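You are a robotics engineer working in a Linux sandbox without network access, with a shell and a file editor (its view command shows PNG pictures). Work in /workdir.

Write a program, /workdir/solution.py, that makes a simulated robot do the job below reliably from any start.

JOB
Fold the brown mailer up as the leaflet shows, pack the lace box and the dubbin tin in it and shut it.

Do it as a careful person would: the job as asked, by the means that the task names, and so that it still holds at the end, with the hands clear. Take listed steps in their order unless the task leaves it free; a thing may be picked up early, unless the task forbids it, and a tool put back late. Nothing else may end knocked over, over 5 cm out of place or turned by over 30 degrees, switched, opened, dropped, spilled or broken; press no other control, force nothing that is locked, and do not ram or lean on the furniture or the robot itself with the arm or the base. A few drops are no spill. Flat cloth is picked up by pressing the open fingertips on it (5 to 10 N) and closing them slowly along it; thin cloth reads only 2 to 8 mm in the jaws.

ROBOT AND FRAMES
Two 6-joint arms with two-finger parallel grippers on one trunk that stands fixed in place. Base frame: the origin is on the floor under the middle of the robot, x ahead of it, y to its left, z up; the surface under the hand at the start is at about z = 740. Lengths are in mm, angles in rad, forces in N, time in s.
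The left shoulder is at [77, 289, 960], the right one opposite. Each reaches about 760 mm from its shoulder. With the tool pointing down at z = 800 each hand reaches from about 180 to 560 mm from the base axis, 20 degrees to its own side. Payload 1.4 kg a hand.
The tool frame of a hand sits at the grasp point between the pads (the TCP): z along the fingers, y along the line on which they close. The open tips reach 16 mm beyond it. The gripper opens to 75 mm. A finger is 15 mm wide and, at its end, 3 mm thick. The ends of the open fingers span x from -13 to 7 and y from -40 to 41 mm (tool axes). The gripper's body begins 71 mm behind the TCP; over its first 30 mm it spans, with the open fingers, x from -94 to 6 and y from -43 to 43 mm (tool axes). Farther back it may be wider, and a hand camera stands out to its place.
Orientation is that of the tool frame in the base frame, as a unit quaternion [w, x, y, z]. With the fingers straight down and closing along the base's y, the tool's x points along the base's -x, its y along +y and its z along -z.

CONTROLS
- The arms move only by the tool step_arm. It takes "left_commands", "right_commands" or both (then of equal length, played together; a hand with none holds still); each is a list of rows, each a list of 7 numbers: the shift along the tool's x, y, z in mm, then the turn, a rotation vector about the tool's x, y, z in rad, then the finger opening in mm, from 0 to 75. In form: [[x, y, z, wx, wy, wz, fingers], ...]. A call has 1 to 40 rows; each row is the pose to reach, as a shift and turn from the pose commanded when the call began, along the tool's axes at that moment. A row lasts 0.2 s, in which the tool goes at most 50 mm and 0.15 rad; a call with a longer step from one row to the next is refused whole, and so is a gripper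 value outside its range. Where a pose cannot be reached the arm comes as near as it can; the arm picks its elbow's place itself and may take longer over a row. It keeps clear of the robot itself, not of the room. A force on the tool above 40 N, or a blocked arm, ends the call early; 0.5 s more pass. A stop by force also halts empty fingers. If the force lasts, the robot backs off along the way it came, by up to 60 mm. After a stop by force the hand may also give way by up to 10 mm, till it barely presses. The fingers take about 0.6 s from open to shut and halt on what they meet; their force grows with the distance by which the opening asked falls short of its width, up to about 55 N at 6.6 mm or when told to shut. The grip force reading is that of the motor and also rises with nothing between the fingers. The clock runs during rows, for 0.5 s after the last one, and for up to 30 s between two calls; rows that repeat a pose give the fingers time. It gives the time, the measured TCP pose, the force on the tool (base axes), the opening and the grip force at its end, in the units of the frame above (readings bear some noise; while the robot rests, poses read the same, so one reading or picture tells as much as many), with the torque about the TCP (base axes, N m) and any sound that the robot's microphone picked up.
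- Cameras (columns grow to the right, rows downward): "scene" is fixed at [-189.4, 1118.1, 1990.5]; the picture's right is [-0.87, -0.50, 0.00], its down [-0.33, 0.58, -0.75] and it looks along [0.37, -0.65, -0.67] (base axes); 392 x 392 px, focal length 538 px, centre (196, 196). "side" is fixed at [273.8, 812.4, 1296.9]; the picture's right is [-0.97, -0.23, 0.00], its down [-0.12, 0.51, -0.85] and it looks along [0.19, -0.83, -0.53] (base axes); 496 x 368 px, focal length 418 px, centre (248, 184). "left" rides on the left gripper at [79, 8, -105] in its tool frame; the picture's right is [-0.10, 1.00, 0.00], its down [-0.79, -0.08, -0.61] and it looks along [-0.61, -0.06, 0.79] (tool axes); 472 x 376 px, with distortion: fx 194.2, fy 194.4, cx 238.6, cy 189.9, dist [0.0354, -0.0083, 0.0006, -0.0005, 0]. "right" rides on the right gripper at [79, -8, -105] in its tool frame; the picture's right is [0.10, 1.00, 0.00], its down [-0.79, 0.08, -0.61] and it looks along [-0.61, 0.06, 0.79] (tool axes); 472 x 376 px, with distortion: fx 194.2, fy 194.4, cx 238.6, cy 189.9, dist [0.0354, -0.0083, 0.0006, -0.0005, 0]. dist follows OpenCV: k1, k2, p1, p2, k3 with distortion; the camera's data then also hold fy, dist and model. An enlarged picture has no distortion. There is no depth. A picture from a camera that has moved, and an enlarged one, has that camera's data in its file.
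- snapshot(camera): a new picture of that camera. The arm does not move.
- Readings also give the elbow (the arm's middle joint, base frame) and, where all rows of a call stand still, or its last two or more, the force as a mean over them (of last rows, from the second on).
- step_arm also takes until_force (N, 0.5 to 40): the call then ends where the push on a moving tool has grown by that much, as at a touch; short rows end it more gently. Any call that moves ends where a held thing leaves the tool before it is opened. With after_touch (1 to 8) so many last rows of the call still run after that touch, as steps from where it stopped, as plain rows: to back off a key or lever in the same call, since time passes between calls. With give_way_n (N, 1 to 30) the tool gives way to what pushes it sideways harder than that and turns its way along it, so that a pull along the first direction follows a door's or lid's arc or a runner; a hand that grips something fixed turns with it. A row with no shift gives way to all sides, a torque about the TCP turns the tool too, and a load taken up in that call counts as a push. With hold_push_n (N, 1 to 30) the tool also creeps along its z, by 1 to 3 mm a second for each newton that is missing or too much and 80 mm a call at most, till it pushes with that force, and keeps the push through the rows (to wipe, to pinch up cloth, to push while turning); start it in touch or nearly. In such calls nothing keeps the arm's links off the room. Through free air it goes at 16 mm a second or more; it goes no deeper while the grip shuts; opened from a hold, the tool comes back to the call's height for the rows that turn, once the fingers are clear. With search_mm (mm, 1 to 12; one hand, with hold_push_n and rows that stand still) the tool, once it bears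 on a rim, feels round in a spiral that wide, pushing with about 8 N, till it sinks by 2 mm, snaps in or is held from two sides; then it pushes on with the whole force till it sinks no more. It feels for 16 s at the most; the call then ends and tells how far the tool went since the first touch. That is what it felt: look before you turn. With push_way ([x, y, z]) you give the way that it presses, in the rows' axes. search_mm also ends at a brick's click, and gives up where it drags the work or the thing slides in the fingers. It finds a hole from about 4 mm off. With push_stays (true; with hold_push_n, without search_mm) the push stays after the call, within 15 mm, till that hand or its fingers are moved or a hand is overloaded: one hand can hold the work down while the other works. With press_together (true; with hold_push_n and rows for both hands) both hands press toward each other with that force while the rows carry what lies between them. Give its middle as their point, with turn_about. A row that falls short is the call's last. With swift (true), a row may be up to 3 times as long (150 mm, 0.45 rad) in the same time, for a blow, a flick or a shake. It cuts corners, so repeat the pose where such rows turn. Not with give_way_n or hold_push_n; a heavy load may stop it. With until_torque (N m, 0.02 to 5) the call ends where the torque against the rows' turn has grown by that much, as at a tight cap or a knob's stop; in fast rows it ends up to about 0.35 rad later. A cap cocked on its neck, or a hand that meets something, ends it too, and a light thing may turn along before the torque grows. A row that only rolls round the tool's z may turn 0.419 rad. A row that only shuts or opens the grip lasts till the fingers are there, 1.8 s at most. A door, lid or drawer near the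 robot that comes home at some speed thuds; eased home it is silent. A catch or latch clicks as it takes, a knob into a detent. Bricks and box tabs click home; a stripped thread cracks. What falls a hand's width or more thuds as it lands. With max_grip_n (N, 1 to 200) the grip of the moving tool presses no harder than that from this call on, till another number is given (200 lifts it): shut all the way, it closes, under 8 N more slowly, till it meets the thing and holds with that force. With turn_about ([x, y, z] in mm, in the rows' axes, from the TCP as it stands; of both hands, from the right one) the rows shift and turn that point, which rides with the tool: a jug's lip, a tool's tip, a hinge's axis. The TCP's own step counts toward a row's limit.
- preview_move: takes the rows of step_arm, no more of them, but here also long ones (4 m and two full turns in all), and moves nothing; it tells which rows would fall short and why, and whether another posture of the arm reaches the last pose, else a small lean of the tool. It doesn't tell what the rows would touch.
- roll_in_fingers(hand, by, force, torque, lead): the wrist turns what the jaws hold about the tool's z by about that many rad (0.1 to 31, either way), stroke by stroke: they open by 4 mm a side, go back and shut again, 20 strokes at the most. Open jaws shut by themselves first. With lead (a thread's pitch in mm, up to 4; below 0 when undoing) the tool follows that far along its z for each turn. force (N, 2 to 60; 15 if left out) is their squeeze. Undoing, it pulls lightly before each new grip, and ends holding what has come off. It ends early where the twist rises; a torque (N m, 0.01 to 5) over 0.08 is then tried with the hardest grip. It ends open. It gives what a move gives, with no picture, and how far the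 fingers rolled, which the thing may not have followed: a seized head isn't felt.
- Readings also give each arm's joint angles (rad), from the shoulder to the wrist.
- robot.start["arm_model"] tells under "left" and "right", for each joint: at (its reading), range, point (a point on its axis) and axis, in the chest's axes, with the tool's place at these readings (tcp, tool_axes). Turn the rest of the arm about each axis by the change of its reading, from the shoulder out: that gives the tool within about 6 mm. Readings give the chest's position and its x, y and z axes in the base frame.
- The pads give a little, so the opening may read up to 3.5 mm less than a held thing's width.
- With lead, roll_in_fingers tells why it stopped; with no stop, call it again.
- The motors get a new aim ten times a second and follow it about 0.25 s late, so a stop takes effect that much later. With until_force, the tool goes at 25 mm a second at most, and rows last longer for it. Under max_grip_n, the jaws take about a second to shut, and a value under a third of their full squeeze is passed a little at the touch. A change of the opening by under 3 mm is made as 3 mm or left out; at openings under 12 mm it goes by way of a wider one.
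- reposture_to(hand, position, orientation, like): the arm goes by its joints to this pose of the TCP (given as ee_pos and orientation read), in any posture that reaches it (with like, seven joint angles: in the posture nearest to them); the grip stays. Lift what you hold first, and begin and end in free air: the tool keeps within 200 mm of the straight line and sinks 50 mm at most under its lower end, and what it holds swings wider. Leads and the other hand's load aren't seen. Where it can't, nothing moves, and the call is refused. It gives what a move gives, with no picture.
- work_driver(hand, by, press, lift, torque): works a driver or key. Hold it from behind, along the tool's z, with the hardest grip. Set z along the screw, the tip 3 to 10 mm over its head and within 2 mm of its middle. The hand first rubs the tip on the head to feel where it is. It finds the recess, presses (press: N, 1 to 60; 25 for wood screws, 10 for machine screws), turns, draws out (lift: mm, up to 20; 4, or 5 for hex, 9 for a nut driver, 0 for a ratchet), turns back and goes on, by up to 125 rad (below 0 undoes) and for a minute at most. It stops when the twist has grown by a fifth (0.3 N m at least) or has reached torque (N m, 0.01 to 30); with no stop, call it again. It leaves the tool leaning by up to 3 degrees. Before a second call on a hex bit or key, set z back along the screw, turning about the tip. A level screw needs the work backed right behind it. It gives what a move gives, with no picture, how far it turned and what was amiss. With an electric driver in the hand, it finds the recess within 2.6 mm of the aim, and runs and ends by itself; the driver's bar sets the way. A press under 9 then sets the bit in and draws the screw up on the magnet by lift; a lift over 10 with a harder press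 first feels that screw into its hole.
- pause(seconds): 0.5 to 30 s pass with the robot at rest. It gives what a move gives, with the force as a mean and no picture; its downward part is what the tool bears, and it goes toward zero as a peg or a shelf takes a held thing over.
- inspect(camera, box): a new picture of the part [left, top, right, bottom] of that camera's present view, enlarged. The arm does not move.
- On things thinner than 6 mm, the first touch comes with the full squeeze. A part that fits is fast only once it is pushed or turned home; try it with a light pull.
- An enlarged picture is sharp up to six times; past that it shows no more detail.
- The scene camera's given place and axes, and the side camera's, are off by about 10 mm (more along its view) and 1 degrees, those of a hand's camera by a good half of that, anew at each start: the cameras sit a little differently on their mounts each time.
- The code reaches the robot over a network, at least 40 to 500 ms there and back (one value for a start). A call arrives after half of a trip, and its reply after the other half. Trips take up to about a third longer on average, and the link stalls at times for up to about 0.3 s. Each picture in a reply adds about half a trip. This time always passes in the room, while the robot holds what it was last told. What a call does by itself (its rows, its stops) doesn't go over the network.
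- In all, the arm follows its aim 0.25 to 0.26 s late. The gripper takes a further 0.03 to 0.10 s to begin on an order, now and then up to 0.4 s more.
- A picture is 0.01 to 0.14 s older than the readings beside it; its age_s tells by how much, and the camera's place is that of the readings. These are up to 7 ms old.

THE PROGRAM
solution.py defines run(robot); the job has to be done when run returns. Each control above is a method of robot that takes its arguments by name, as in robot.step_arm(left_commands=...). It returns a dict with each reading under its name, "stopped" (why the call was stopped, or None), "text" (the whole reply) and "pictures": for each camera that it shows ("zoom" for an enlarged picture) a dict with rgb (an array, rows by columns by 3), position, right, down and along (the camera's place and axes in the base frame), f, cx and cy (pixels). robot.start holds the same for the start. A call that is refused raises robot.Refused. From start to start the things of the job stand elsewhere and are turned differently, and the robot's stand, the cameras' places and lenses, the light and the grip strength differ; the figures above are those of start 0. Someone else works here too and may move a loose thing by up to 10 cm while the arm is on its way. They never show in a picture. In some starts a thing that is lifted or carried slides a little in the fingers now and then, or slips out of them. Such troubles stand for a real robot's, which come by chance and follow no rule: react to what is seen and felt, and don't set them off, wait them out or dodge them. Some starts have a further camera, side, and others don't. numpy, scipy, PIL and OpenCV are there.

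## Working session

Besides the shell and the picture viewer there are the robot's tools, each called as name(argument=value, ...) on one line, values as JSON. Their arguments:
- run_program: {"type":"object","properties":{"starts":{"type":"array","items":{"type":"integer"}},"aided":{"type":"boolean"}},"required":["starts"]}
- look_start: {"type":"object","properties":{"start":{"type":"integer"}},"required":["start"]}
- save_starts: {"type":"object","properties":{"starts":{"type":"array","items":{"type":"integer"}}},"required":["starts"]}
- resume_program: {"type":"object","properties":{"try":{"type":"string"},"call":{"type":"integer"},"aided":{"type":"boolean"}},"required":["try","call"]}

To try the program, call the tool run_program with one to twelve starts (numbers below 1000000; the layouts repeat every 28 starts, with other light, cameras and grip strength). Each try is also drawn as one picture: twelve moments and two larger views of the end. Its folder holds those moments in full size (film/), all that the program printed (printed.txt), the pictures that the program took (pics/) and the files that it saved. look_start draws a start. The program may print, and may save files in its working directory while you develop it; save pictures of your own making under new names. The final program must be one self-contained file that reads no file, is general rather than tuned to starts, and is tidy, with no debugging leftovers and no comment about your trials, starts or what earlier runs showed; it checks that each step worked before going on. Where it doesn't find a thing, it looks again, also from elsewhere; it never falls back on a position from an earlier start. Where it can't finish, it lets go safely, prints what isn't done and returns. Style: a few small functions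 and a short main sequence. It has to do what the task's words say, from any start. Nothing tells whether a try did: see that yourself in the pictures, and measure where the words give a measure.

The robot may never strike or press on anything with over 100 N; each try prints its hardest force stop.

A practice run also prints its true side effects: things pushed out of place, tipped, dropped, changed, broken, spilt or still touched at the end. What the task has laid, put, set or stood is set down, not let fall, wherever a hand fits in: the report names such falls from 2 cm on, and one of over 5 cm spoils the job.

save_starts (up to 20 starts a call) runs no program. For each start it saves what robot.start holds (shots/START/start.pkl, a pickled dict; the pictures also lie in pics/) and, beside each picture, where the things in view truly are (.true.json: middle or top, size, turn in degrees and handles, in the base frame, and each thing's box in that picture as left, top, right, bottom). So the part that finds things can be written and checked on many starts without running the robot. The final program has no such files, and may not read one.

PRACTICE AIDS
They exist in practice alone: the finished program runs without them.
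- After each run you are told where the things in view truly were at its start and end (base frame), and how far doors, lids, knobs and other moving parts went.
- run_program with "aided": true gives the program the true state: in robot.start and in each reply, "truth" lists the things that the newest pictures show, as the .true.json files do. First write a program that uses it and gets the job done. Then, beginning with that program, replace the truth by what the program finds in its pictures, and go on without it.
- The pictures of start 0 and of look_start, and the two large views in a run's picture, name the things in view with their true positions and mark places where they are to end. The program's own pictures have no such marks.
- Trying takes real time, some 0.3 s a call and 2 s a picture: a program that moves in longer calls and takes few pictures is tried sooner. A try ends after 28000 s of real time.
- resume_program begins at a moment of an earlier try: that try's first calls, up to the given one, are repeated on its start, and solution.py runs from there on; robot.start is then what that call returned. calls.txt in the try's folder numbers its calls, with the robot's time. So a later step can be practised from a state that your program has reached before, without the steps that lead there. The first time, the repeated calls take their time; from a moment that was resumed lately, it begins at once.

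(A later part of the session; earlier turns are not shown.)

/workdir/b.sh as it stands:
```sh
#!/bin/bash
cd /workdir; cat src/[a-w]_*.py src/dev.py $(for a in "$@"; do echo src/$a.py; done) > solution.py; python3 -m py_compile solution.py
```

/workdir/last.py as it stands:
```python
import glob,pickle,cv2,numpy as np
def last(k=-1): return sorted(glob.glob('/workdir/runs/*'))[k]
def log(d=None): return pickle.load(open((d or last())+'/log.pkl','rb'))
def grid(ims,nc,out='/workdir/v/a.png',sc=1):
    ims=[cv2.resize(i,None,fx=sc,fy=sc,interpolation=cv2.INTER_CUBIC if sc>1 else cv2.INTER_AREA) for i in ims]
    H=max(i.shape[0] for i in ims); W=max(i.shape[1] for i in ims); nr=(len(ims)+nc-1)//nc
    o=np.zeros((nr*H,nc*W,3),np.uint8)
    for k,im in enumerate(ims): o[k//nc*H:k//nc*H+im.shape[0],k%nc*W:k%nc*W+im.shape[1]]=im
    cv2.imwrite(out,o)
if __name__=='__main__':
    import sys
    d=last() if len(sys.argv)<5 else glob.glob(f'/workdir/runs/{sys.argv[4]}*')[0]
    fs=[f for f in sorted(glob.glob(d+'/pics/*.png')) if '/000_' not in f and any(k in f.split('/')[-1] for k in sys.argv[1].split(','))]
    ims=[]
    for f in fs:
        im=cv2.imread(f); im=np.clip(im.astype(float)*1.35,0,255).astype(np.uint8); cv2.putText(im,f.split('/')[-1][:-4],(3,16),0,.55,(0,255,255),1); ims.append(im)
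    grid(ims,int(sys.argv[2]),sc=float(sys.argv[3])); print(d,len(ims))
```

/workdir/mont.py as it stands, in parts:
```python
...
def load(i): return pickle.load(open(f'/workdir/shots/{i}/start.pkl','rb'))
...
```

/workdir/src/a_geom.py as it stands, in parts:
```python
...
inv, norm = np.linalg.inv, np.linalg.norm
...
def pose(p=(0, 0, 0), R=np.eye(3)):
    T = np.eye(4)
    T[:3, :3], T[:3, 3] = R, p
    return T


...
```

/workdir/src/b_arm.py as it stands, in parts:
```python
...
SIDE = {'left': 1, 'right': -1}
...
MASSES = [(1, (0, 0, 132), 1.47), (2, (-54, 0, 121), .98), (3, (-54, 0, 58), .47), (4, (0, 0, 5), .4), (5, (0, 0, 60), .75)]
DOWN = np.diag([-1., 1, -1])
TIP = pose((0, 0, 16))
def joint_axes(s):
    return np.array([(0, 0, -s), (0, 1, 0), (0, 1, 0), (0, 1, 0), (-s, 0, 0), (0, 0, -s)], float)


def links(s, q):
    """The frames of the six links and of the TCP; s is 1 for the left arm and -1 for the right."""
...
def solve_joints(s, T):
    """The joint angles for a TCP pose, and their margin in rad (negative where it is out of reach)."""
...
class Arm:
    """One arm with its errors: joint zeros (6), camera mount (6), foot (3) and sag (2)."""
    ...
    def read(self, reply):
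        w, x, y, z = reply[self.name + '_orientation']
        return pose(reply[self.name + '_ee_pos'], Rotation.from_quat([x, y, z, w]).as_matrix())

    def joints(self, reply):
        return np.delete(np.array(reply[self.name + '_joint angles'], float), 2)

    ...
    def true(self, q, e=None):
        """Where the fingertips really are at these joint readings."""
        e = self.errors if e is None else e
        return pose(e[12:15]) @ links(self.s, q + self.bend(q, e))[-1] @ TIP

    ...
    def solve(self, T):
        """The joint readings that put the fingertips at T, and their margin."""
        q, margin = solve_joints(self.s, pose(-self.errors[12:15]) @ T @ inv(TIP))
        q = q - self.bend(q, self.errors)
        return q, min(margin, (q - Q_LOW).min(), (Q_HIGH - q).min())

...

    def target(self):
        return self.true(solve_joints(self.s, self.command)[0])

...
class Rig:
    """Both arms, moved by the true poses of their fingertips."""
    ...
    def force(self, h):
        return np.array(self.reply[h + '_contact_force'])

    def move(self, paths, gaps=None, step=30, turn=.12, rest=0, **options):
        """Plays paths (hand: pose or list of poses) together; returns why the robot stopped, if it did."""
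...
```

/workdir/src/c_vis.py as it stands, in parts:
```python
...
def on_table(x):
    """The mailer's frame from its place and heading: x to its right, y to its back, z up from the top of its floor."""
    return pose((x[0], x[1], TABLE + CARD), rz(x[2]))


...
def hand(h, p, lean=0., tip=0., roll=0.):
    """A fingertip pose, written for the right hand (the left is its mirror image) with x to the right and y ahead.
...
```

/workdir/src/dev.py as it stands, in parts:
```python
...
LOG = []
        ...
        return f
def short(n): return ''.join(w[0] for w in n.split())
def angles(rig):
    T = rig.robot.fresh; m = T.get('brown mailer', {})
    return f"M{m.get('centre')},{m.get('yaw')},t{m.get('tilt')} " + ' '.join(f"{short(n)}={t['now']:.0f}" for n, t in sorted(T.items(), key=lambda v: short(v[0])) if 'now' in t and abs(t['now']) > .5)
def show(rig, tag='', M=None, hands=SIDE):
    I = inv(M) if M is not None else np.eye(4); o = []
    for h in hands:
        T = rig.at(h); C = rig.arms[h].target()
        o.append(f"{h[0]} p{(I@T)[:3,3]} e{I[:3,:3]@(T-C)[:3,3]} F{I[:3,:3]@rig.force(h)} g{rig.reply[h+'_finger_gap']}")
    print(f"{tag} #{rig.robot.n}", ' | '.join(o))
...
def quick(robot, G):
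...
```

run_program(starts=[0], aided=true)

```text
start 0: the program ran to its end; ended at 137 s after 67 calls; force stops 0; side effects: mailer is still touched; picture: runs/008_start0/film.png
truly, at the start (base frame, mm): brown mailer middle [411.0, -49.0, 741.0], turned -98.0 degrees; lace box middle [647.0, -268.0, 748.0], turned -96.0 degrees; brown mailer inside top [415.0, -50.0, 743.0], turned -98.0 degrees; dubbin tin middle [428.0, 370.0, 749.0], turned 167.0 degrees; brown mailer left front ear middle [340.0, 84.0, 741.0], turned to -0.0 degrees (shut 90.0, open 0.0); brown mailer left wall top middle [435.0, 114.0, 741.0], turned to 0.0 degrees (shut 90.0, open 0.0); brown mailer left outer wall middle [430.0, 80.0, 741.0], turned to -0.0 degrees (shut 90.0, open 0.0); brown mailer left inner wall middle [440.0, 148.0, 741.0], turned to 0.0 degrees (shut 90.0, open 0.0); brown mailer front wall middle [322.0, -36.0, 741.0], turned to 0.0 degrees (shut 90.0, open 0.0); brown mailer left back ear middle [517.0, 58.0, 741.0], turned to 0.0 degrees (shut 90.0, open 0.0); brown mailer back wall middle [501.0, -62.0, 741.0], turned to -0.0 degrees (shut 90.0, open 0.0); brown mailer right front ear middle [305.0, -156.0, 741.0], turned to -0.0 degrees (shut 90.0, open 0.0); brown mailer right inner wall middle [382.0, -246.0, 741.0], turned to 0.0 degrees (shut 90.0, open 0.0); brown mailer left lid wing middle [605.0, 34.0, 741.0], turned to 0.0 degrees (shut 90.0, open 0.0); brown mailer right outer wall middle [392.0, -178.0, 741.0], turned to -0.0 degrees (shut 90.0, open 0.0); brown mailer right wall top middle [387.0, -212.0, 741.0], turned to 0.0 degrees (shut 90.0, open 0.0)
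truly, at the end (base frame, mm): brown mailer middle [411.0, -44.0, 741.0], turned -98.0 degrees; lace box middle [647.0, -268.0, 748.0], turned -96.0 degrees; brown mailer inside top [415.0, -45.0, 743.0], turned -98.0 degrees; dubbin tin middle [428.0, 370.0, 749.0], turned 167.0 degrees; brown mailer front wall middle [322.0, -31.0, 742.0], turned to 0.0 degrees (shut 90.0, open 0.0); brown mailer left inner wall middle [440.0, 153.0, 742.0], turned to 0.7 degrees (shut 90.0, open 0.0); brown mailer left wall top middle [435.0, 119.0, 742.0], turned to 0.5 degrees (shut 90.0, open 0.0); brown mailer back wall middle [501.0, -57.0, 741.0], turned to -0.0 degrees (shut 90.0, open 0.0); brown mailer right outer wall middle [392.0, -173.0, 742.0], turned to 0.0 degrees (shut 90.0, open 0.0); brown mailer right front ear middle [306.0, -151.0, 742.0], turned to 0.0 degrees (shut 90.0, open 0.0); brown mailer left outer wall middle [430.0, 84.0, 742.0], turned to 0.0 degrees (shut 90.0, open 0.0); brown mailer left front ear middle [341.0, 89.0, 742.0], turned to 0.0 degrees (shut 90.0, open 0.0); brown mailer right back ear middle [482.0, -177.0, 742.0], turned to 0.0 degrees (shut 90.0, open 0.0); brown mailer right wall top middle [387.0, -207.0, 742.0], turned to -0.0 degrees (shut 90.0, open 0.0); brown mailer left back ear middle [517.0, 63.0, 742.0], turned to 0.0 degrees (shut 90.0, open 0.0); brown mailer right inner wall middle [382.0, -241.0, 742.0], turned to -0.0 degrees (shut 90.0, open 0.0)
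truly, parts that move: brown mailer left front ear turns from 90 (shut) to 0 (open) degrees: -0 at the start, -0 to -0 on the way, 0 at the end; brown mailer left wall top turns from 90 (shut) to 0 (open) degrees: 0 at the start, 0 to 0.5 on the way, 0.5 at the end; brown mailer left outer wall turns from 90 (shut) to 0 (open) degrees: -0 at the start, -0 to -0 on the way, 0 at the end; brown mailer left inner wall turns from 90 (shut) to 0 (open) degrees: 0 at the start, 0 to 0.7 on the way, 0.7 at the end; brown mailer front wall turns from 90 (shut) to 0 (open) degrees: 0 at the start, 0 to 0 on the way, 0 at the end; brown mailer left back ear turns from 90 (shut) to 0 (open) degrees: 0 at the start, 0 to 0 on the way, 0 at the end; brown mailer back wall turns from 90 (shut) to 0 (open) degrees: -0 at the start, -0 to -0 on the way, -0 at the end; brown mailer right front ear turns from 90 (shut) to 0 (open) degrees: -0 at the start, -0 to -0 on the way, 0 at the end
[410.9 -40.9 743. ] -97.28282161167233 [0.8 0.8 0.5 1.1 1.3 0.9 0.7 0.8 0.3 0.4 0.8 0.5 0.6 0.8 0.4 0.6]
down #37 l p[-159.4  -84.8   -1.2] e[-0.3  0.3  2.4] F[-0.1 -0.9  0.5] g0.0 | r p[ -1.5 -21.   -0.2] e[-1.4 -1.1  6.8] F[ 5.4  0.2 13.8] g0.0
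push #38 l p[-152.6  -85.5   -3.1] e[-5.6 -0.4  0.5] F[-4.4  0.7  4.4] g0.0
15 #39 l p[-148.2  -86.7    8.1] e[-2.9 -1.6 -1.8] F[-0.2 -0.1 -0.2] g0.0
 #40 M[411.0, -45.0, 741.0],-98.0,t0 
45 #41 l p[-132.5  -86.    31.2] e[-0.7 -0.9 -2. ] F[-0.3  0.2 -0.3] g0.0
 #42 M[411.0, -45.0, 741.0],-98.0,t0 
bend 90 #43 l p[-98.2 -85.7  40.6] e[ 0.8 -0.6  0.1] F[-0.6 -1.3  0.4] g0.0
   held #44 M[411.0, -45.0, 741.0],-98.0,t0 
   free #46 M[411.0, -45.0, 741.0],-98.0,t0 
bend 130 #47 l p[-71.7 -86.6  34.4] e[-0.5 -1.4  1.2] F[-1.1 -1.5  0.2] g0.0
   held #48 M[411.0, -45.0, 741.0],-98.0,t0 
   free #50 M[411.0, -45.0, 741.0],-98.0,t0 
bend 160 #51 l p[-56.8 -86.6  16.4] e[ 0.2 -1.5 -0.1] F[-0.1 -1.8  0.3] g0.0
   held #52 M[411.0, -45.0, 741.0],-98.0,t0 
   free #54 M[411.0, -45.0, 741.0],-98.0,t0 
later #56 M[411.0, -45.0, 741.0],-98.0,t0 
down #58 l p[-239.3   -0.1   -2.9] e[-1.3  0.   0.6] F[ 0.9 -0.1  1. ] g0.0 | r p[ -2.8 -20.6  -0.2] e[-2.8 -0.7  6.8] F[ 4.7  1.1 13.9] g0.0
push #59 l p[-233.5    0.2   -4. ] e[-7.5  0.3 -0.5] F[-3.4  0.6  3.6] g0.0
15 #60 l p[-223.7   -1.2   26.5] e[-2.  -1.1 -3. ] F[ 0.4 -0.2 -0.8] g0.0
 #61 M[411.0, -44.0, 741.0],-98.0,t0 liw=1
45 #62 l p[-189.6   -0.5   83.7] e[-1.  -0.4 -3. ] F[0.1 0.9 0. ] g0.0
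 #63 M[411.0, -44.0, 741.0],-98.0,t0 liw=1
 #65 M[411.0, -44.0, 741.0],-98.0,t0 liw=1
 #67 M[411.0, -44.0, 741.0],-98.0,t0 liw=1
```

```bash
cd /workdir; python3 last.py zoom 5 .75
```

```text
/workdir/runs/008_start0 13
```

View /workdir/v/a.png

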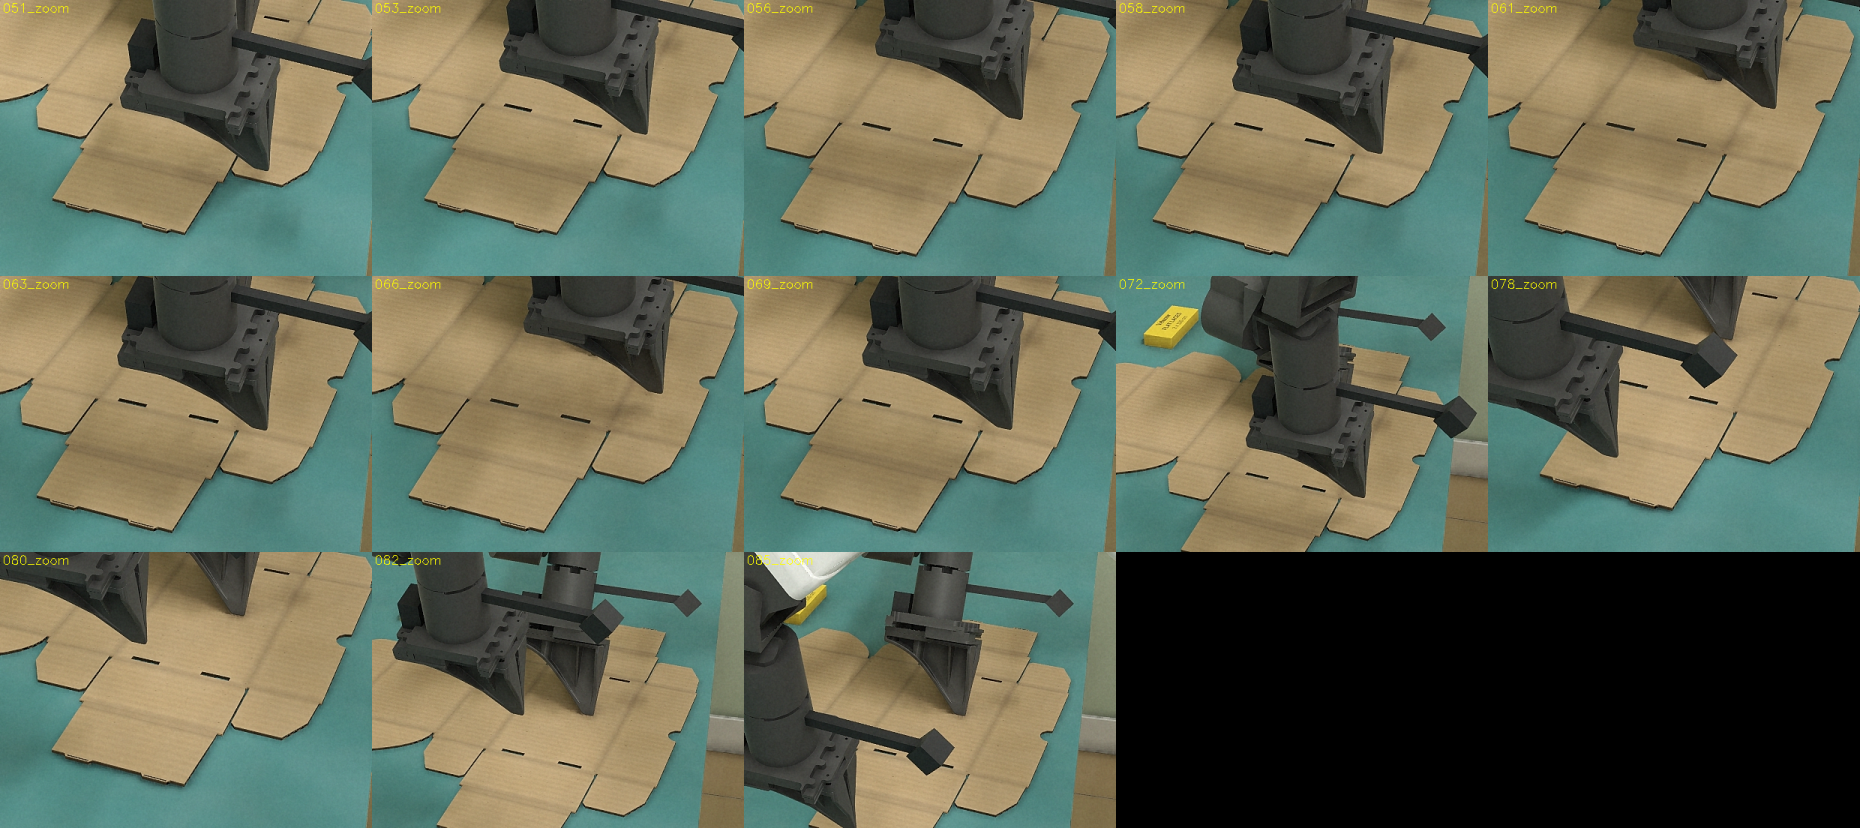

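```bash
cd /workdir; cat > t.py <<'E'
for f in 'a_geom b_arm c_vis'.split(): exec(open(f'src/{f}.py').read())
import pickle
np.set_printoptions(precision=3,suppress=True,linewidth=200)
d=pickle.load(open('runs/007_start0/log.pkl','rb')); M=d['M']
def jac(s,q):
    L=links(s,q); A=np.array([L[j][:3,:3]@joint_axes(s)[j] for j in range(6)])
    return np.c_[np.cross(A,[L[-1][:3,3]-L[j][:3,3] for j in range(6)])/1000,A]
R={e['n']:e['r'] for e in d['log']}
for h,ns in (('right',(34,35,36,38,39)),('left',(46,47,48,50,51))):
    a=Arm.__new__(Arm); vars(a).update(d['arms'][h])
    for n,z in zip(ns,(0,-2,-4,-6,-10)):
        r=R[n]; q=a.joints(r); qc=a.solve(M@hand(h,(40,-20,z),20,0,0))[0]
        tau=jac(a.s,q)@np.r_[r[h+'_contact_force'],r[h+'_wrist_torque']]
        print(h,z,'dq',q-qc,'tau',tau,'k',(tau/(q-qc)).round(0))
E
python3 t.py
```

```text
right 0 dq [ 0.002 -0.002 -0.002  0.009  0.01   0.   ] tau [ 0.022 -0.386 -0.182  0.048 -0.073  0.042] k [ 12. 190.  75.   6.  -7. 146.]
right -2 dq [-0.    -0.006 -0.003  0.013  0.006  0.   ] tau [-0.138 -1.725 -0.58   0.26  -0.27   0.024] k [1346.  281.  178.   21.  -44.   84.]
right -4 dq [-0.    -0.009 -0.004  0.017  0.001  0.   ] tau [-0.759 -2.238 -1.182  0.006 -0.125  0.049] k [7409.  241.  294.    0. -107.  169.]
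right -6 dq [-0.002 -0.01  -0.005  0.021 -0.004  0.   ] tau [-1.401 -3.843 -1.558  0.36  -0.129 -0.001] k [667. 367. 330.  17.  34.  -2.]
right -10 dq [-0.004 -0.02  -0.006  0.033 -0.009  0.   ] tau [-2.268 -6.25  -2.483  0.556 -0.252 -0.063] k [ 553.  314.  418.   17.   29. -219.]
left 0 dq [-0.    -0.004  0.001  0.002  0.004 -0.002] tau [-0.187 -0.876 -0.535 -0.076 -0.084  0.027] k [3428.  229. -946.  -50.  -23.  -18.]
left -2 dq [-0.    -0.007  0.002  0.006  0.001 -0.002] tau [-0.386 -1.065 -0.305  0.201 -0.047 -0.036] k [7098.  150. -183.   35.  -66.   23.]
left -4 dq [-0.002 -0.007  0.001  0.009 -0.01  -0.002] tau [-0.398 -2.478 -0.814  0.388 -0.325  0.039] k [ 194.  334. -962.   44.   32.  -25.]
left -6 dq [-0.002 -0.01  -0.002  0.014 -0.013 -0.002] tau [-0.396 -3.308 -1.297  0.322 -0.486  0.044] k [193. 339. 677.  23.  37. -28.]
left -10 dq [-0.004 -0.018 -0.003  0.022 -0.02  -0.002] tau [-1.372 -5.344 -2.071  0.535 -0.473  0.029] k [338. 305. 637.  24.  23. -19.]
```

```bash
cd /workdir; python3 - <<'E'
s=open('src/b_arm.py').read()
s=s.replace('''    def target(self):''','''    def pressing(self, T, force):
        """The pose to ask for so that the soft arm presses with this force when its fingertips are at T."""
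        q = self.solve(T)[0]
        L = links(self.s, q)
        tip = (L[-1] @ TIP)[:3, 3]
        torque = [L[j][:3, :3] @ axis @ np.cross(tip - L[j][:3, 3], force) / 1000 for j, axis in enumerate(joint_axes(self.s))]
        return self.true(q + SOFTNESS * torque)

    def target(self):''')
s=s.replace('''DOWN = np''','''SOFTNESS = np.array([.0038, .004, .0035, .056, .05, .05])
DOWN = np''')
open('src/b_arm.py','w').write(s)
s=open('src/dev.py').read()
s=s.replace('''def short(n)''','''_play = Rig.play
def play(self, rows, options):
    r = _play(self, rows, options); LOG[-1]['cmd'] = {h: a.command.copy() for h, a in self.arms.items()}; return r
Rig.play = play
def tipview(rig, h, w=45):
    return rig.robot.inspect(camera=h, box=[238 - int(w * 1.25), 170 - w, 238 + int(w * 1.25), 170 + w])['pictures']['zoom']
def short(n)''')
open('src/dev.py','w').write(s)
E
cat > src/x2.py <<'E'
def arc(x0, L, a, w=0):
    a = np.radians(a); return x0 + L * np.cos(a) - w * np.sin(a), -1.5 + L * np.sin(a) + w * np.cos(a)
def main(robot, G):
    rig, M = quick(robot, G); h, o = 'left', 'right'
    def H(h, p, a, F=(0, 0, 0)): return rig.arms[h].pressing(M @ hand(h, p, *a), M[:3, :3] @ (np.array(F) * [-SIDE[h], 1, 1]))
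    rig.move({o: [H(o, (0, -20, 20), (25,)), H(o, (0, -20, 0.5), (25,), (0, 0, -1))]}, rest=1); rig.move({o: H(o, (0, -20, .5), (25,), (0, 0, -18))}, step=3, rest=1)
    def lift(x0, L, y, a, F):
        print('---', x0, L, a, F); t = 2.2 * np.cos(np.radians(a[0])); z0 = -3 + 2.2 * np.sin(np.radians(a[0]))
        rig.move({h: [H(h, (x0 + L + 8, y, 40), a), H(h, (x0 + L + 8, y, z0), a, (0, 0, -2))]}, rest=2); show(rig, 'down', M)
        rig.move({h: H(h, (x0 + L + t, y, z0), a, (-F, 0, -1))}, step=3, rest=2); show(rig, 'push', M, [h]); tipview(rig, h)
        for u in (3, 8, 16):
            b = np.arcsin(u / L)
            rig.move({h: H(h, (x0 + L * np.cos(b) + t, y, z0 + u), a, (-F * np.cos(b), 0, 1 - F * np.sin(b)))}, step=1, rest=1); show(rig, u, M, [h]); tipview(rig, h); print('    ', angles(rig))
            if max([abs(t.get('now', 0)) for t in robot.fresh.values()]) < 1 and u > 3: break
        rig.move({h: H(h, (x0 + L + 15, y, 40), a)})
    lift(95, 55, -85, (15,), 7)
    lift(98.3, 130.7, 0, (40,), 7)
    lift(95, 55, 85, (58,), 7)
E
./b.sh x2
```

```text
(no output)
```

run_program(starts=[0], aided=true)

```text
start 0: the program ran to its end; ended at 39 s after 27 calls; force stops 0; side effects: mailer is still touched; picture: runs/009_start0/film.png
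truly, at the start (base frame, mm): brown mailer middle [411.0, -49.0, 741.0], turned -98.0 degrees; lace box middle [647.0, -268.0, 748.0], turned -96.0 degrees; brown mailer inside top [415.0, -50.0, 743.0], turned -98.0 degrees; dubbin tin middle [428.0, 370.0, 749.0], turned 167.0 degrees; brown mailer left front ear middle [340.0, 84.0, 741.0], turned to -0.0 degrees (shut 90.0, open 0.0); brown mailer left wall top middle [435.0, 114.0, 741.0], turned to 0.0 degrees (shut 90.0, open 0.0); brown mailer left outer wall middle [430.0, 80.0, 741.0], turned to -0.0 degrees (shut 90.0, open 0.0); brown mailer left inner wall middle [440.0, 148.0, 741.0], turned to 0.0 degrees (shut 90.0, open 0.0); brown mailer front wall middle [322.0, -36.0, 741.0], turned to 0.0 degrees (shut 90.0, open 0.0); brown mailer left back ear middle [517.0, 58.0, 741.0], turned to 0.0 degrees (shut 90.0, open 0.0); brown mailer back wall middle [501.0, -62.0, 741.0], turned to -0.0 degrees (shut 90.0, open 0.0); brown mailer right front ear middle [305.0, -156.0, 741.0], turned to -0.0 degrees (shut 90.0, open 0.0); brown mailer right inner wall middle [382.0, -246.0, 741.0], turned to 0.0 degrees (shut 90.0, open 0.0); brown mailer left lid wing middle [605.0, 34.0, 741.0], turned to 0.0 degrees (shut 90.0, open 0.0); brown mailer right outer wall middle [392.0, -178.0, 741.0], turned to -0.0 degrees (shut 90.0, open 0.0); brown mailer right wall top middle [387.0, -212.0, 741.0], turned to 0.0 degrees (shut 90.0, open 0.0)
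truly, at the end (base frame, mm): brown mailer middle [411.0, -49.0, 741.0], turned -98.0 degrees; lace box middle [647.0, -268.0, 748.0], turned -96.0 degrees; brown mailer inside top [415.0, -49.0, 743.0], turned -98.0 degrees; dubbin tin middle [428.0, 370.0, 749.0], turned 167.0 degrees; brown mailer front wall middle [322.0, -35.0, 742.0], turned to 0.0 degrees (shut 90.0, open 0.0); brown mailer left back ear middle [517.0, 58.0, 742.0], turned to 0.1 degrees (shut 90.0, open 0.0); brown mailer left wall top middle [435.0, 115.0, 742.0], turned to -0.0 degrees (shut 90.0, open 0.0); brown mailer left inner wall middle [440.0, 149.0, 742.0], turned to -0.0 degrees (shut 90.0, open 0.0); brown mailer left outer wall middle [430.0, 80.0, 742.0], turned to 0.0 degrees (shut 90.0, open 0.0); brown mailer back wall middle [501.0, -62.0, 741.0], turned to -0.0 degrees (shut 90.0, open 0.0); brown mailer right outer wall middle [392.0, -177.0, 742.0], turned to 0.0 degrees (shut 90.0, open 0.0); brown mailer left lid wing middle [605.0, 35.0, 742.0], turned to 0.0 degrees (shut 90.0, open 0.0); brown mailer right front ear middle [305.0, -156.0, 742.0], turned to 0.0 degrees (shut 90.0, open 0.0); brown mailer left front ear middle [340.0, 84.0, 742.0], turned to 0.5 degrees (shut 90.0, open 0.0); brown mailer right back ear middle [482.0, -181.0, 742.0], turned to 0.0 degrees (shut 90.0, open 0.0); brown mailer right wall top middle [387.0, -212.0, 742.0], turned to -0.0 degrees (shut 90.0, open 0.0)
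truly, parts that move: brown mailer left front ear turns from 90 (shut) to 0 (open) degrees: -0 at the start, -0 to 1.4 on the way, 0.5 at the end; brown mailer left wall top turns from 90 (shut) to 0 (open) degrees: 0 at the start, 0 to 0 on the way, -0 at the end; brown mailer left outer wall turns from 90 (shut) to 0 (open) degrees: -0 at the start, -0 to -0 on the way, 0 at the end; brown mailer left inner wall turns from 90 (shut) to 0 (open) degrees: 0 at the start, 0 to 0 on the way, -0 at the end; brown mailer front wall turns from 90 (shut) to 0 (open) degrees: 0 at the start, 0 to 0 on the way, 0 at the end; brown mailer left back ear turns from 90 (shut) to 0 (open) degrees: 0 at the start, 0 to 0.1 on the way, 0.1 at the end; brown mailer back wall turns from 90 (shut) to 0 (open) degrees: -0 at the start, -0 to -0 on the way, -0 at the end; brown mailer right front ear turns from 90 (shut) to 0 (open) degrees: -0 at the start, -0 to -0 on the way, 0 at the end
--- 95 55 (15,) 7
down #4 l p[-159.7  -85.6   -3.4] e[-0.4 -0.2  0.4] F[-0.2 -0.2  3.4] g0.0 | r p[  2.1 -20.7  -2.2] e[-16.6   3.9  17.2] F[ 3.9  2.2 22.9] g0.0
push #5 l p[-149.2  -84.1   -2.4] e[-11.1  -2.7  -3.2] F[-2.9 -1.6 -0.1] g0.0
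3 #7 l p[-149.1  -84.    -0.6] e[-12.   -2.7  -5.6] F[-5.9  0.2 -0.5] g0.0
     M[411.0, -49.0, 741.0],-98.0,t0 lfe=1
8 #9 l p[-141.2  -84.5    6.2] e[-4.1 -3.1 -3.3] F[ 0.2 -0.4 -0.4] g0.0
     M[411.0, -49.0, 741.0],-98.0,t0 
--- 98.3 130.7 (40,) 7
down #12 l p[-239.7   -1.    -4. ] e[-0.9 -0.9  0.6] F[-0.2 -1.5  0.9] g0.0 | r p[  2.2 -19.9  -1.9] e[-16.6   4.6  17.5] F[ 4.5  1.6 21.9] g0.0
push #13 l p[-221.1   -3.     0.4] e[-1.2 -1.4 -2.5] F[-0.9  1.8 -0.8] g0.0
3 #15 l p[-220.    -1.5    6.7] e[-1.7  0.2 -2.1] F[ 0.8 -1.5  0.4] g0.0
     M[411.0, -49.0, 741.0],-98.0,t0 
8 #17 l p[-219.6   -2.3    9.9] e[-1.2 -0.7 -3.5] F[-0.   0.9 -1.8] g0.0
     M[411.0, -49.0, 741.0],-98.0,t0 
--- 95 55 (58,) 7
down #20 l p[-160.    84.7   -4.8] e[-0.4  0.2  1.1] F[-0.2 -2.5  1.2] g0.0 | r p[  1.9 -20.1  -1.7] e[-16.8   4.4  17.7] F[ 5.   1.9 22. ] g0.0
push #21 l p[-147.3   82.8   -1.5] e[-4.7 -0.4 -3.4] F[-3.6  1.8 -0.2] g0.0
3 #23 l p[-142.3   83.8    6.6] e[-1.   0.4 -2.1] F[ 0.1 -1.5  0.6] g0.0
     M[411.0, -49.0, 741.0],-98.0,t0 
8 #25 l p[-142.2   81.9    7.6] e[-0.9 -1.4 -4.5] F[-1.6 -0.6  0. ] g0.0
     M[411.0, -49.0, 741.0],-98.0,t0
```

```bash
cd /workdir; python3 last.py zoom 4 .8
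```

```text
/workdir/runs/009_start0 9
```

View /workdir/v/a.png

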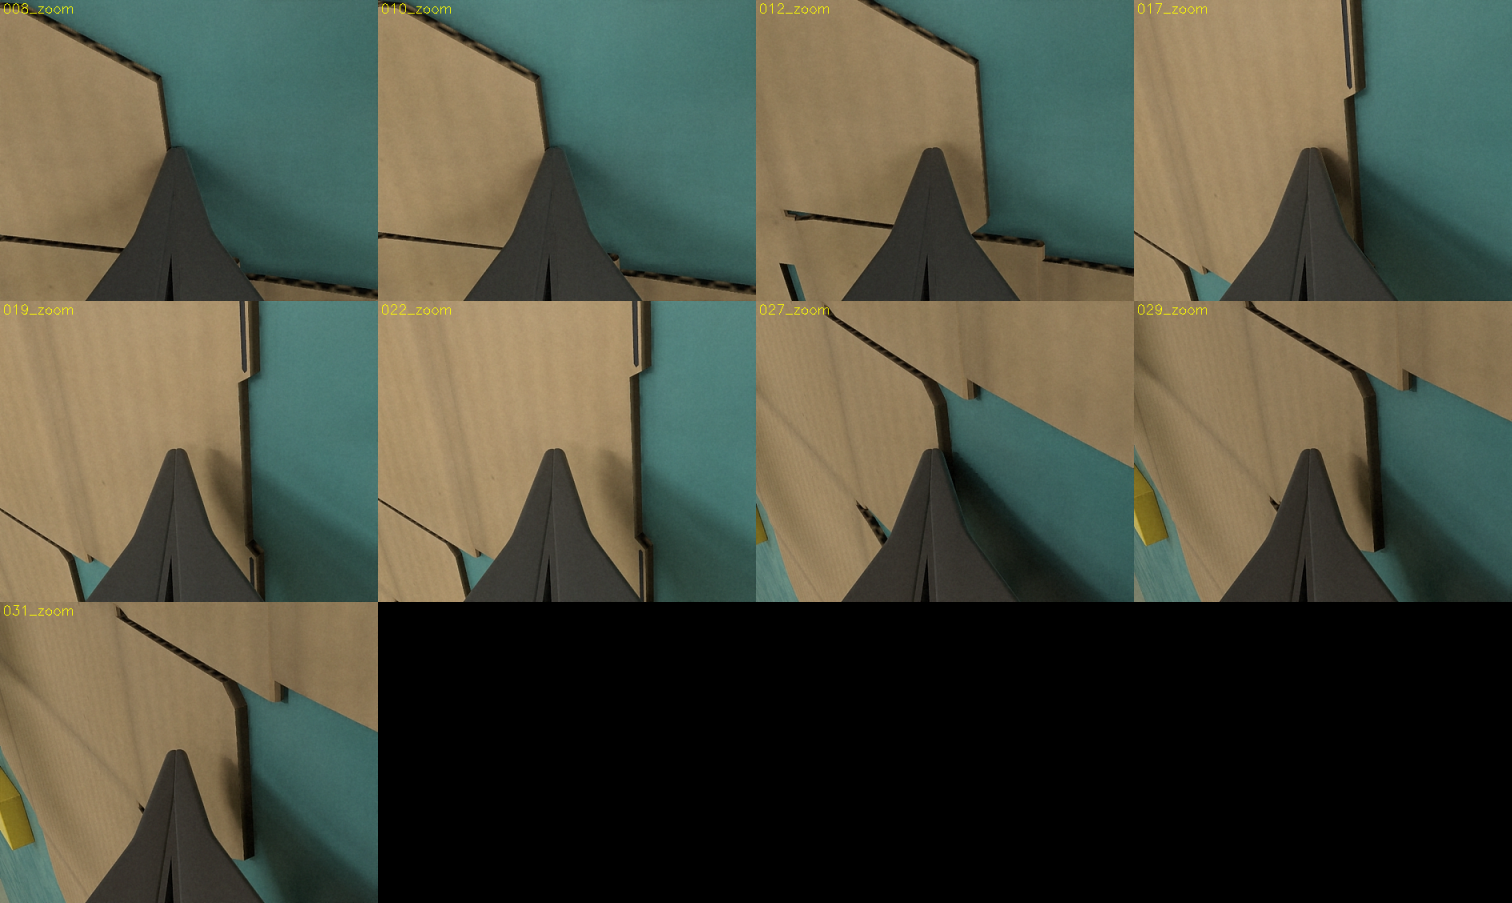

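```bash
cd /workdir; cat > src/x2.py <<'E'
def main(robot, G):
    rig, M = quick(robot, G); h, o = 'left', 'right'
    def H(h, p, a, F=(0, 0, 0), c=(0, 0, 0)): return rig.arms[h].pressing(M @ hand(h, p, *a) @ pose(-np.array(c)), M[:3, :3] @ (np.array(F) * [-SIDE[h], 1, 1]))
    rig.move({o: [H(o, (0, -20, 20), (25,)), H(o, (0, -20, 0.5), (25,), (0, 0, -1))]}, rest=1); rig.move({o: H(o, (0, -20, .5), (25,), (0, 0, -20))}, step=3, rest=1)
    def lift(x0, L, y, a, F, c, gap=0, sp=1):
        print('---', x0, L, a, F, c); z0 = -3
        rig.move({h: H(h, (x0 + L + 8, y, 40), a, c=c)}, {h: gap})
        rig.move({h: H(h, (x0 + L + 6, y, z0), a, (0, 0, -3), c)}, rest=2)
        rig.move({h: [H(h, (x0 + L, y, z0), a, (-4, 0, -4), c), H(h, (x0 + L, y, z0), a, (-F, 0, -3), c)]}, step=3, rest=1); show(rig, 'push', M, [h]); tipview(rig, h)
        for u in (2, 5, 10, 20):
            b = np.arcsin(u / L)
            rig.move({h: H(h, (x0 + L * np.cos(b), y, z0 + u), a, (-F * np.cos(b), 0, 0 - F * np.sin(b)), c)}, step=sp); tipview(rig, h); show(rig, f'{u} {angles(rig)[28:]}', M, [h])
            if abs(rig.force(h)[:2]).max() < 2.5: break
        rig.move({h: H(h, (x0 + L + 25, y, 5), a, c=c)}); rig.move({h: H(h, (x0 + L + 25, y, 40), a, c=c)})
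    lift(98.3, 130.7, 0, (10,), 10, (0, -2, 0))
    lift(98.3, 130.7, 0, (0,), 12, (0, -2, 0))
    lift(95, 55, -85, (10,), 14, (0, -2, 0))
    lift(95, 55, -85, (0, 0, -90), 10, (6, 0, 0))
    lift(95, 55, 80, (-8,), 10, (0, 37.5, 0), 75)
E
./b.sh x2; python3 - <<'E'
for f in 'a_geom b_arm c_vis'.split(): exec(open(f'/workdir/src/{f}.py').read())
M=on_table([411,-41,-97.3])
for a in [(0,),(0,0,-90),(-8,),(8,)]:
    T=M@hand('left',(150,-85,0),*a); print(a,T[:3,:3].round(2).T,solve_joints(1,T@inv(TIP)))
E
```

```text
(0,) [[-0.99  0.13  0.  ]
 [ 0.13  0.99  0.  ]
 [ 0.    0.   -1.  ]] (array([0.51635456, 0.6873792 , 1.83374569, 0.62046777, 1.57079633,
       0.38894552]), np.float64(0.914532230449693))
(0, 0, -90) [[-0.13 -0.99  0.  ]
 [-0.99  0.13  0.  ]
 [ 0.    0.   -1.  ]] (array([0.44172661, 0.53224086, 2.11903939, 0.4903124 , 1.57079633,
       1.8851139 ]), np.float64(0.1738860956060122))
(-8,) [[-0.99  0.13  0.  ]
 [ 0.13  0.98  0.14]
 [ 0.02  0.14 -0.99]] (array([0.5768219 , 0.73529774, 1.75311514, 0.71416018, 1.6964805 ,
       0.45325124]), np.float64(0.8208398210974341))
(8,) [[-0.99  0.13 -0.  ]
 [ 0.13  0.98 -0.14]
 [-0.02 -0.14 -0.99]] (array([0.45273833, 0.65747886, 1.89959668, 0.53962752, 1.43853823,
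       0.32830263]), np.float64(0.9953724803410968))
```

```bash
cd /workdir; sed -i 's/(-8,), 10, (0, 37.5, 0)/(10,), 10, (0, 37.5, 0)/' src/x2.py; ./b.sh x2
```

```text
(no output)
```

run_program(starts=[0], aided=true)

```text
start 0: the program ran to its end; ended at 70 s after 57 calls; force stops 0; side effects: mailer is still touched; picture: runs/010_start0/film.png
truly, at the start (base frame, mm): brown mailer middle [411.0, -49.0, 741.0], turned -98.0 degrees; lace box middle [647.0, -268.0, 748.0], turned -96.0 degrees; brown mailer inside top [415.0, -50.0, 743.0], turned -98.0 degrees; dubbin tin middle [428.0, 370.0, 749.0], turned 167.0 degrees; brown mailer left front ear middle [340.0, 84.0, 741.0], turned to -0.0 degrees (shut 90.0, open 0.0); brown mailer left wall top middle [435.0, 114.0, 741.0], turned to 0.0 degrees (shut 90.0, open 0.0); brown mailer left outer wall middle [430.0, 80.0, 741.0], turned to -0.0 degrees (shut 90.0, open 0.0); brown mailer left inner wall middle [440.0, 148.0, 741.0], turned to 0.0 degrees (shut 90.0, open 0.0); brown mailer front wall middle [322.0, -36.0, 741.0], turned to 0.0 degrees (shut 90.0, open 0.0); brown mailer left back ear middle [517.0, 58.0, 741.0], turned to 0.0 degrees (shut 90.0, open 0.0); brown mailer back wall middle [501.0, -62.0, 741.0], turned to -0.0 degrees (shut 90.0, open 0.0); brown mailer right front ear middle [305.0, -156.0, 741.0], turned to -0.0 degrees (shut 90.0, open 0.0); brown mailer right inner wall middle [382.0, -246.0, 741.0], turned to 0.0 degrees (shut 90.0, open 0.0); brown mailer left lid wing middle [605.0, 34.0, 741.0], turned to 0.0 degrees (shut 90.0, open 0.0); brown mailer right outer wall middle [392.0, -178.0, 741.0], turned to -0.0 degrees (shut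 90.0, open 0.0); brown mailer right wall top middle [387.0, -212.0, 741.0], turned to 0.0 degrees (shut 90.0, open 0.0)
truly, at the end (base frame, mm): brown mailer middle [411.0, -49.0, 741.0], turned -98.0 degrees; lace box middle [647.0, -268.0, 748.0], turned -96.0 degrees; brown mailer inside top [415.0, -49.0, 743.0], turned -98.0 degrees; dubbin tin middle [428.0, 370.0, 749.0], turned 167.0 degrees; brown mailer front wall middle [321.0, -36.0, 742.0], turned to 0.0 degrees (shut 90.0, open 0.0); brown mailer left front ear middle [340.0, 84.0, 742.0], turned to 2.1 degrees (shut 90.0, open 0.0); brown mailer left wall top middle [435.0, 114.0, 742.0], turned to 0.7 degrees (shut 90.0, open 0.0); brown mailer left inner wall middle [439.0, 148.0, 742.0], turned to 0.8 degrees (shut 90.0, open 0.0); brown mailer back wall middle [501.0, -62.0, 741.0], turned to -0.0 degrees (shut 90.0, open 0.0); brown mailer left outer wall middle [430.0, 80.0, 741.0], turned to -0.0 degrees (shut 90.0, open 0.0); brown mailer right outer wall middle [392.0, -177.0, 741.0], turned to 0.0 degrees (shut 90.0, open 0.0); brown mailer right front ear middle [305.0, -156.0, 742.0], turned to 0.0 degrees (shut 90.0, open 0.0); brown mailer right back ear middle [482.0, -182.0, 741.0], turned to 0.0 degrees (shut 90.0, open 0.0); brown mailer right wall top middle [387.0, -212.0, 742.0], turned to -0.0 degrees (shut 90.0, open 0.0); brown mailer left back ear middle [517.0, 58.0, 741.0], turned to 0.0 degrees (shut 90.0, open 0.0); brown mailer right inner wall middle [382.0, -246.0, 742.0], turned to -0.0 degrees (shut 90.0, open 0.0)
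truly, parts that move: brown mailer left front ear turns from 90 (shut) to 0 (open) degrees: -0 at the start, -0 to 15.4 on the way, 2.1 at the end; brown mailer left wall top turns from 90 (shut) to 0 (open) degrees: 0 at the start, 0 to 6 on the way, 0.7 at the end; brown mailer left outer wall turns from 90 (shut) to 0 (open) degrees: -0 at the start, -0 to 3.1 on the way, -0 at the end; brown mailer left inner wall turns from 90 (shut) to 0 (open) degrees: 0 at the start, 0 to 5.8 on the way, 0.8 at the end; brown mailer front wall turns from 90 (shut) to 0 (open) degrees: 0 at the start, 0 to 0 on the way, 0 at the end; brown mailer left back ear turns from 90 (shut) to 0 (open) degrees: 0 at the start, 0 to 0 on the way, 0 at the end; brown mailer back wall turns from 90 (shut) to 0 (open) degrees: -0 at the start, -0 to -0 on the way, -0 at the end; brown mailer right front ear turns from 90 (shut) to 0 (open) degrees: -0 at the start, -0 to -0 on the way, 0 at the end
0.0
2 ,t0  #9 l p[-227.8   -0.5   -3.2] e[-19.4  -1.7  -5.6] F[-5.6  0.9  0. ] g0.0
5 ,t0 low=1 #11 l p[-228.5   -0.5   -1.1] e[-20.2  -1.7  -6.4] F[-5.2  0.2 -0.6] g0.0
10 ,t0 liw=1 low=2 lwt=1 #13 l p[-228.2    0.     3.2] e[-19.9  -1.2  -6.7] F[-4.9 -0.  -0.7] g0.0
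20 ,t0 liw=4 low=3 lwt=4 #15 l p[-226.6   -0.3   13.1] e[-19.   -1.6  -6.1] F[-5.8 -0.  -0.7] g0.0
--- 98.3 130.7 (0,) 12 (0, -2, 0)
push #20 l p[-228.2    0.1   -4.3] e[-25.6  -3.6  -0.7] F[-9.1 -1.6  1.1] g0.0
2 ,t0 liw=1 lwt=1 #23 l p[-227.4    1.    -2.2] e[-25.1  -2.8  -2.8] F[-7.5 -0.9  0. ] g0.0
5 ,t0 liw=2 lwt=2 #25 l p[-227.5    0.2   -0.6] e[-25.3  -3.6  -4. ] F[-8.5  1.4  0.1] g0.0
10 ,t0 liw=4 lwt=4 #27 l p[-226.7    0.6    4.4] e[-24.6  -3.1  -3.6] F[-7.4  1.2  1.4] g0.0
20 ,t0 liw=6 low=2 lwt=6 #29 l p[-225.5    0.6   13.8] e[-24.3  -3.1  -3.4] F[-6.7  0.1  0. ] g0.0
--- 95 55 (10,) 14 (0, -2, 0)
push #34 l p[-147.5  -84.8   -2.8] e[-25.4  -8.5  -4.9] F[-8.9  1.1  3.6] g0.0
2 ,t0 lfe=1 liw=1 lwt=1 #37 l p[-148.2  -85.    -1.7] e[-27.2  -8.8  -7.5] F[-6.8  0.3 -0.3] g0.0
5 ,t0 lfe=2 liw=1 lwt=1 #39 l p[-148.   -84.7   -0. ] e[-26.7  -8.4  -8.3] F[-8.   0.2 -1.5] g0.0
10 ,t0 lfe=7 liw=1 lwt=1 #41 l p[-146.9  -84.8    4.5] e[-25.4  -8.3  -7.8] F[-7.3 -0.4  0.7] g0.0
20 ,t0 lfe=15 liw=1 lwt=1 #43 l p[-145.6  -84.1   12.5] e[-24.2  -7.1  -7.5] F[-8.3 -0.  -0.1] g0.0
--- 95 55 (0, 0, -90) 10 (6, 0, 0)
push #48 l p[-153.2  -87.6   -3. ] e[-17.7  -7.1  -4.6] F[-6.7  1.6  2.4] g0.0
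2 ,t0 lfe=1 liw=1 lwt=1 #51 l p[-152.7  -87.6   -2.1] e[-18.8  -8.8  -7.5] F[-6.5 -0.5 -0.7] g0.0
5 ,t0 lfe=4 liw=1 lwt=1 #53 l p[-152.7  -85.4    1. ] e[-18.6  -6.3  -7. ] F[-6.   0.5 -1.1] g0.0
10 ,t0 lfe=2 liw=1 lwt=1 #55 l p[-137.5  -81.2   10.5] e[-3.3 -1.4 -1.8] F[-0.  -0.6 -0.6] g0.0
--- 95 55 (10,) 10 (0, 37.5, 0)
main(Spy(robot), G)
         ~~~~^^^^^^^^^^^^^^^
  File "solution.py", line 496, in main
    lift(95, 55, 80, (10,), 10, (0, 37.5, 0), 75)
    ~~~~^^^^^^^^^^^^^^^^^^^^^^^^^^^^^^^^^^^^^^^^^
  File "solution.py", line 484, in lift
    rig.move({h: H(h, (x0 + L + 8, y, 40), a, c=c)}, {h: gap})
    ~~~~~~~~^^^^^^^^^^^^^^^^^^^^^^^^^^^^^^^^^^^^^^^^^^^^^^^^^^
  File "solution.py", line 209, in move
    rows[h] = [arm.aim(T) for T in path] or [arm.command]
               ~~~~~~~^^^
  File "solution.py", line 160, in aim
    raise Failed(f'the {self.name} hand cannot reach {np.round(T[:3, 3])} {np.round(q, 2)}')
<run_path>.Failed: the left hand cannot reach [505.  69. 790.] [0.4 1.4 0.3 1.4 1.4 0.3]
```

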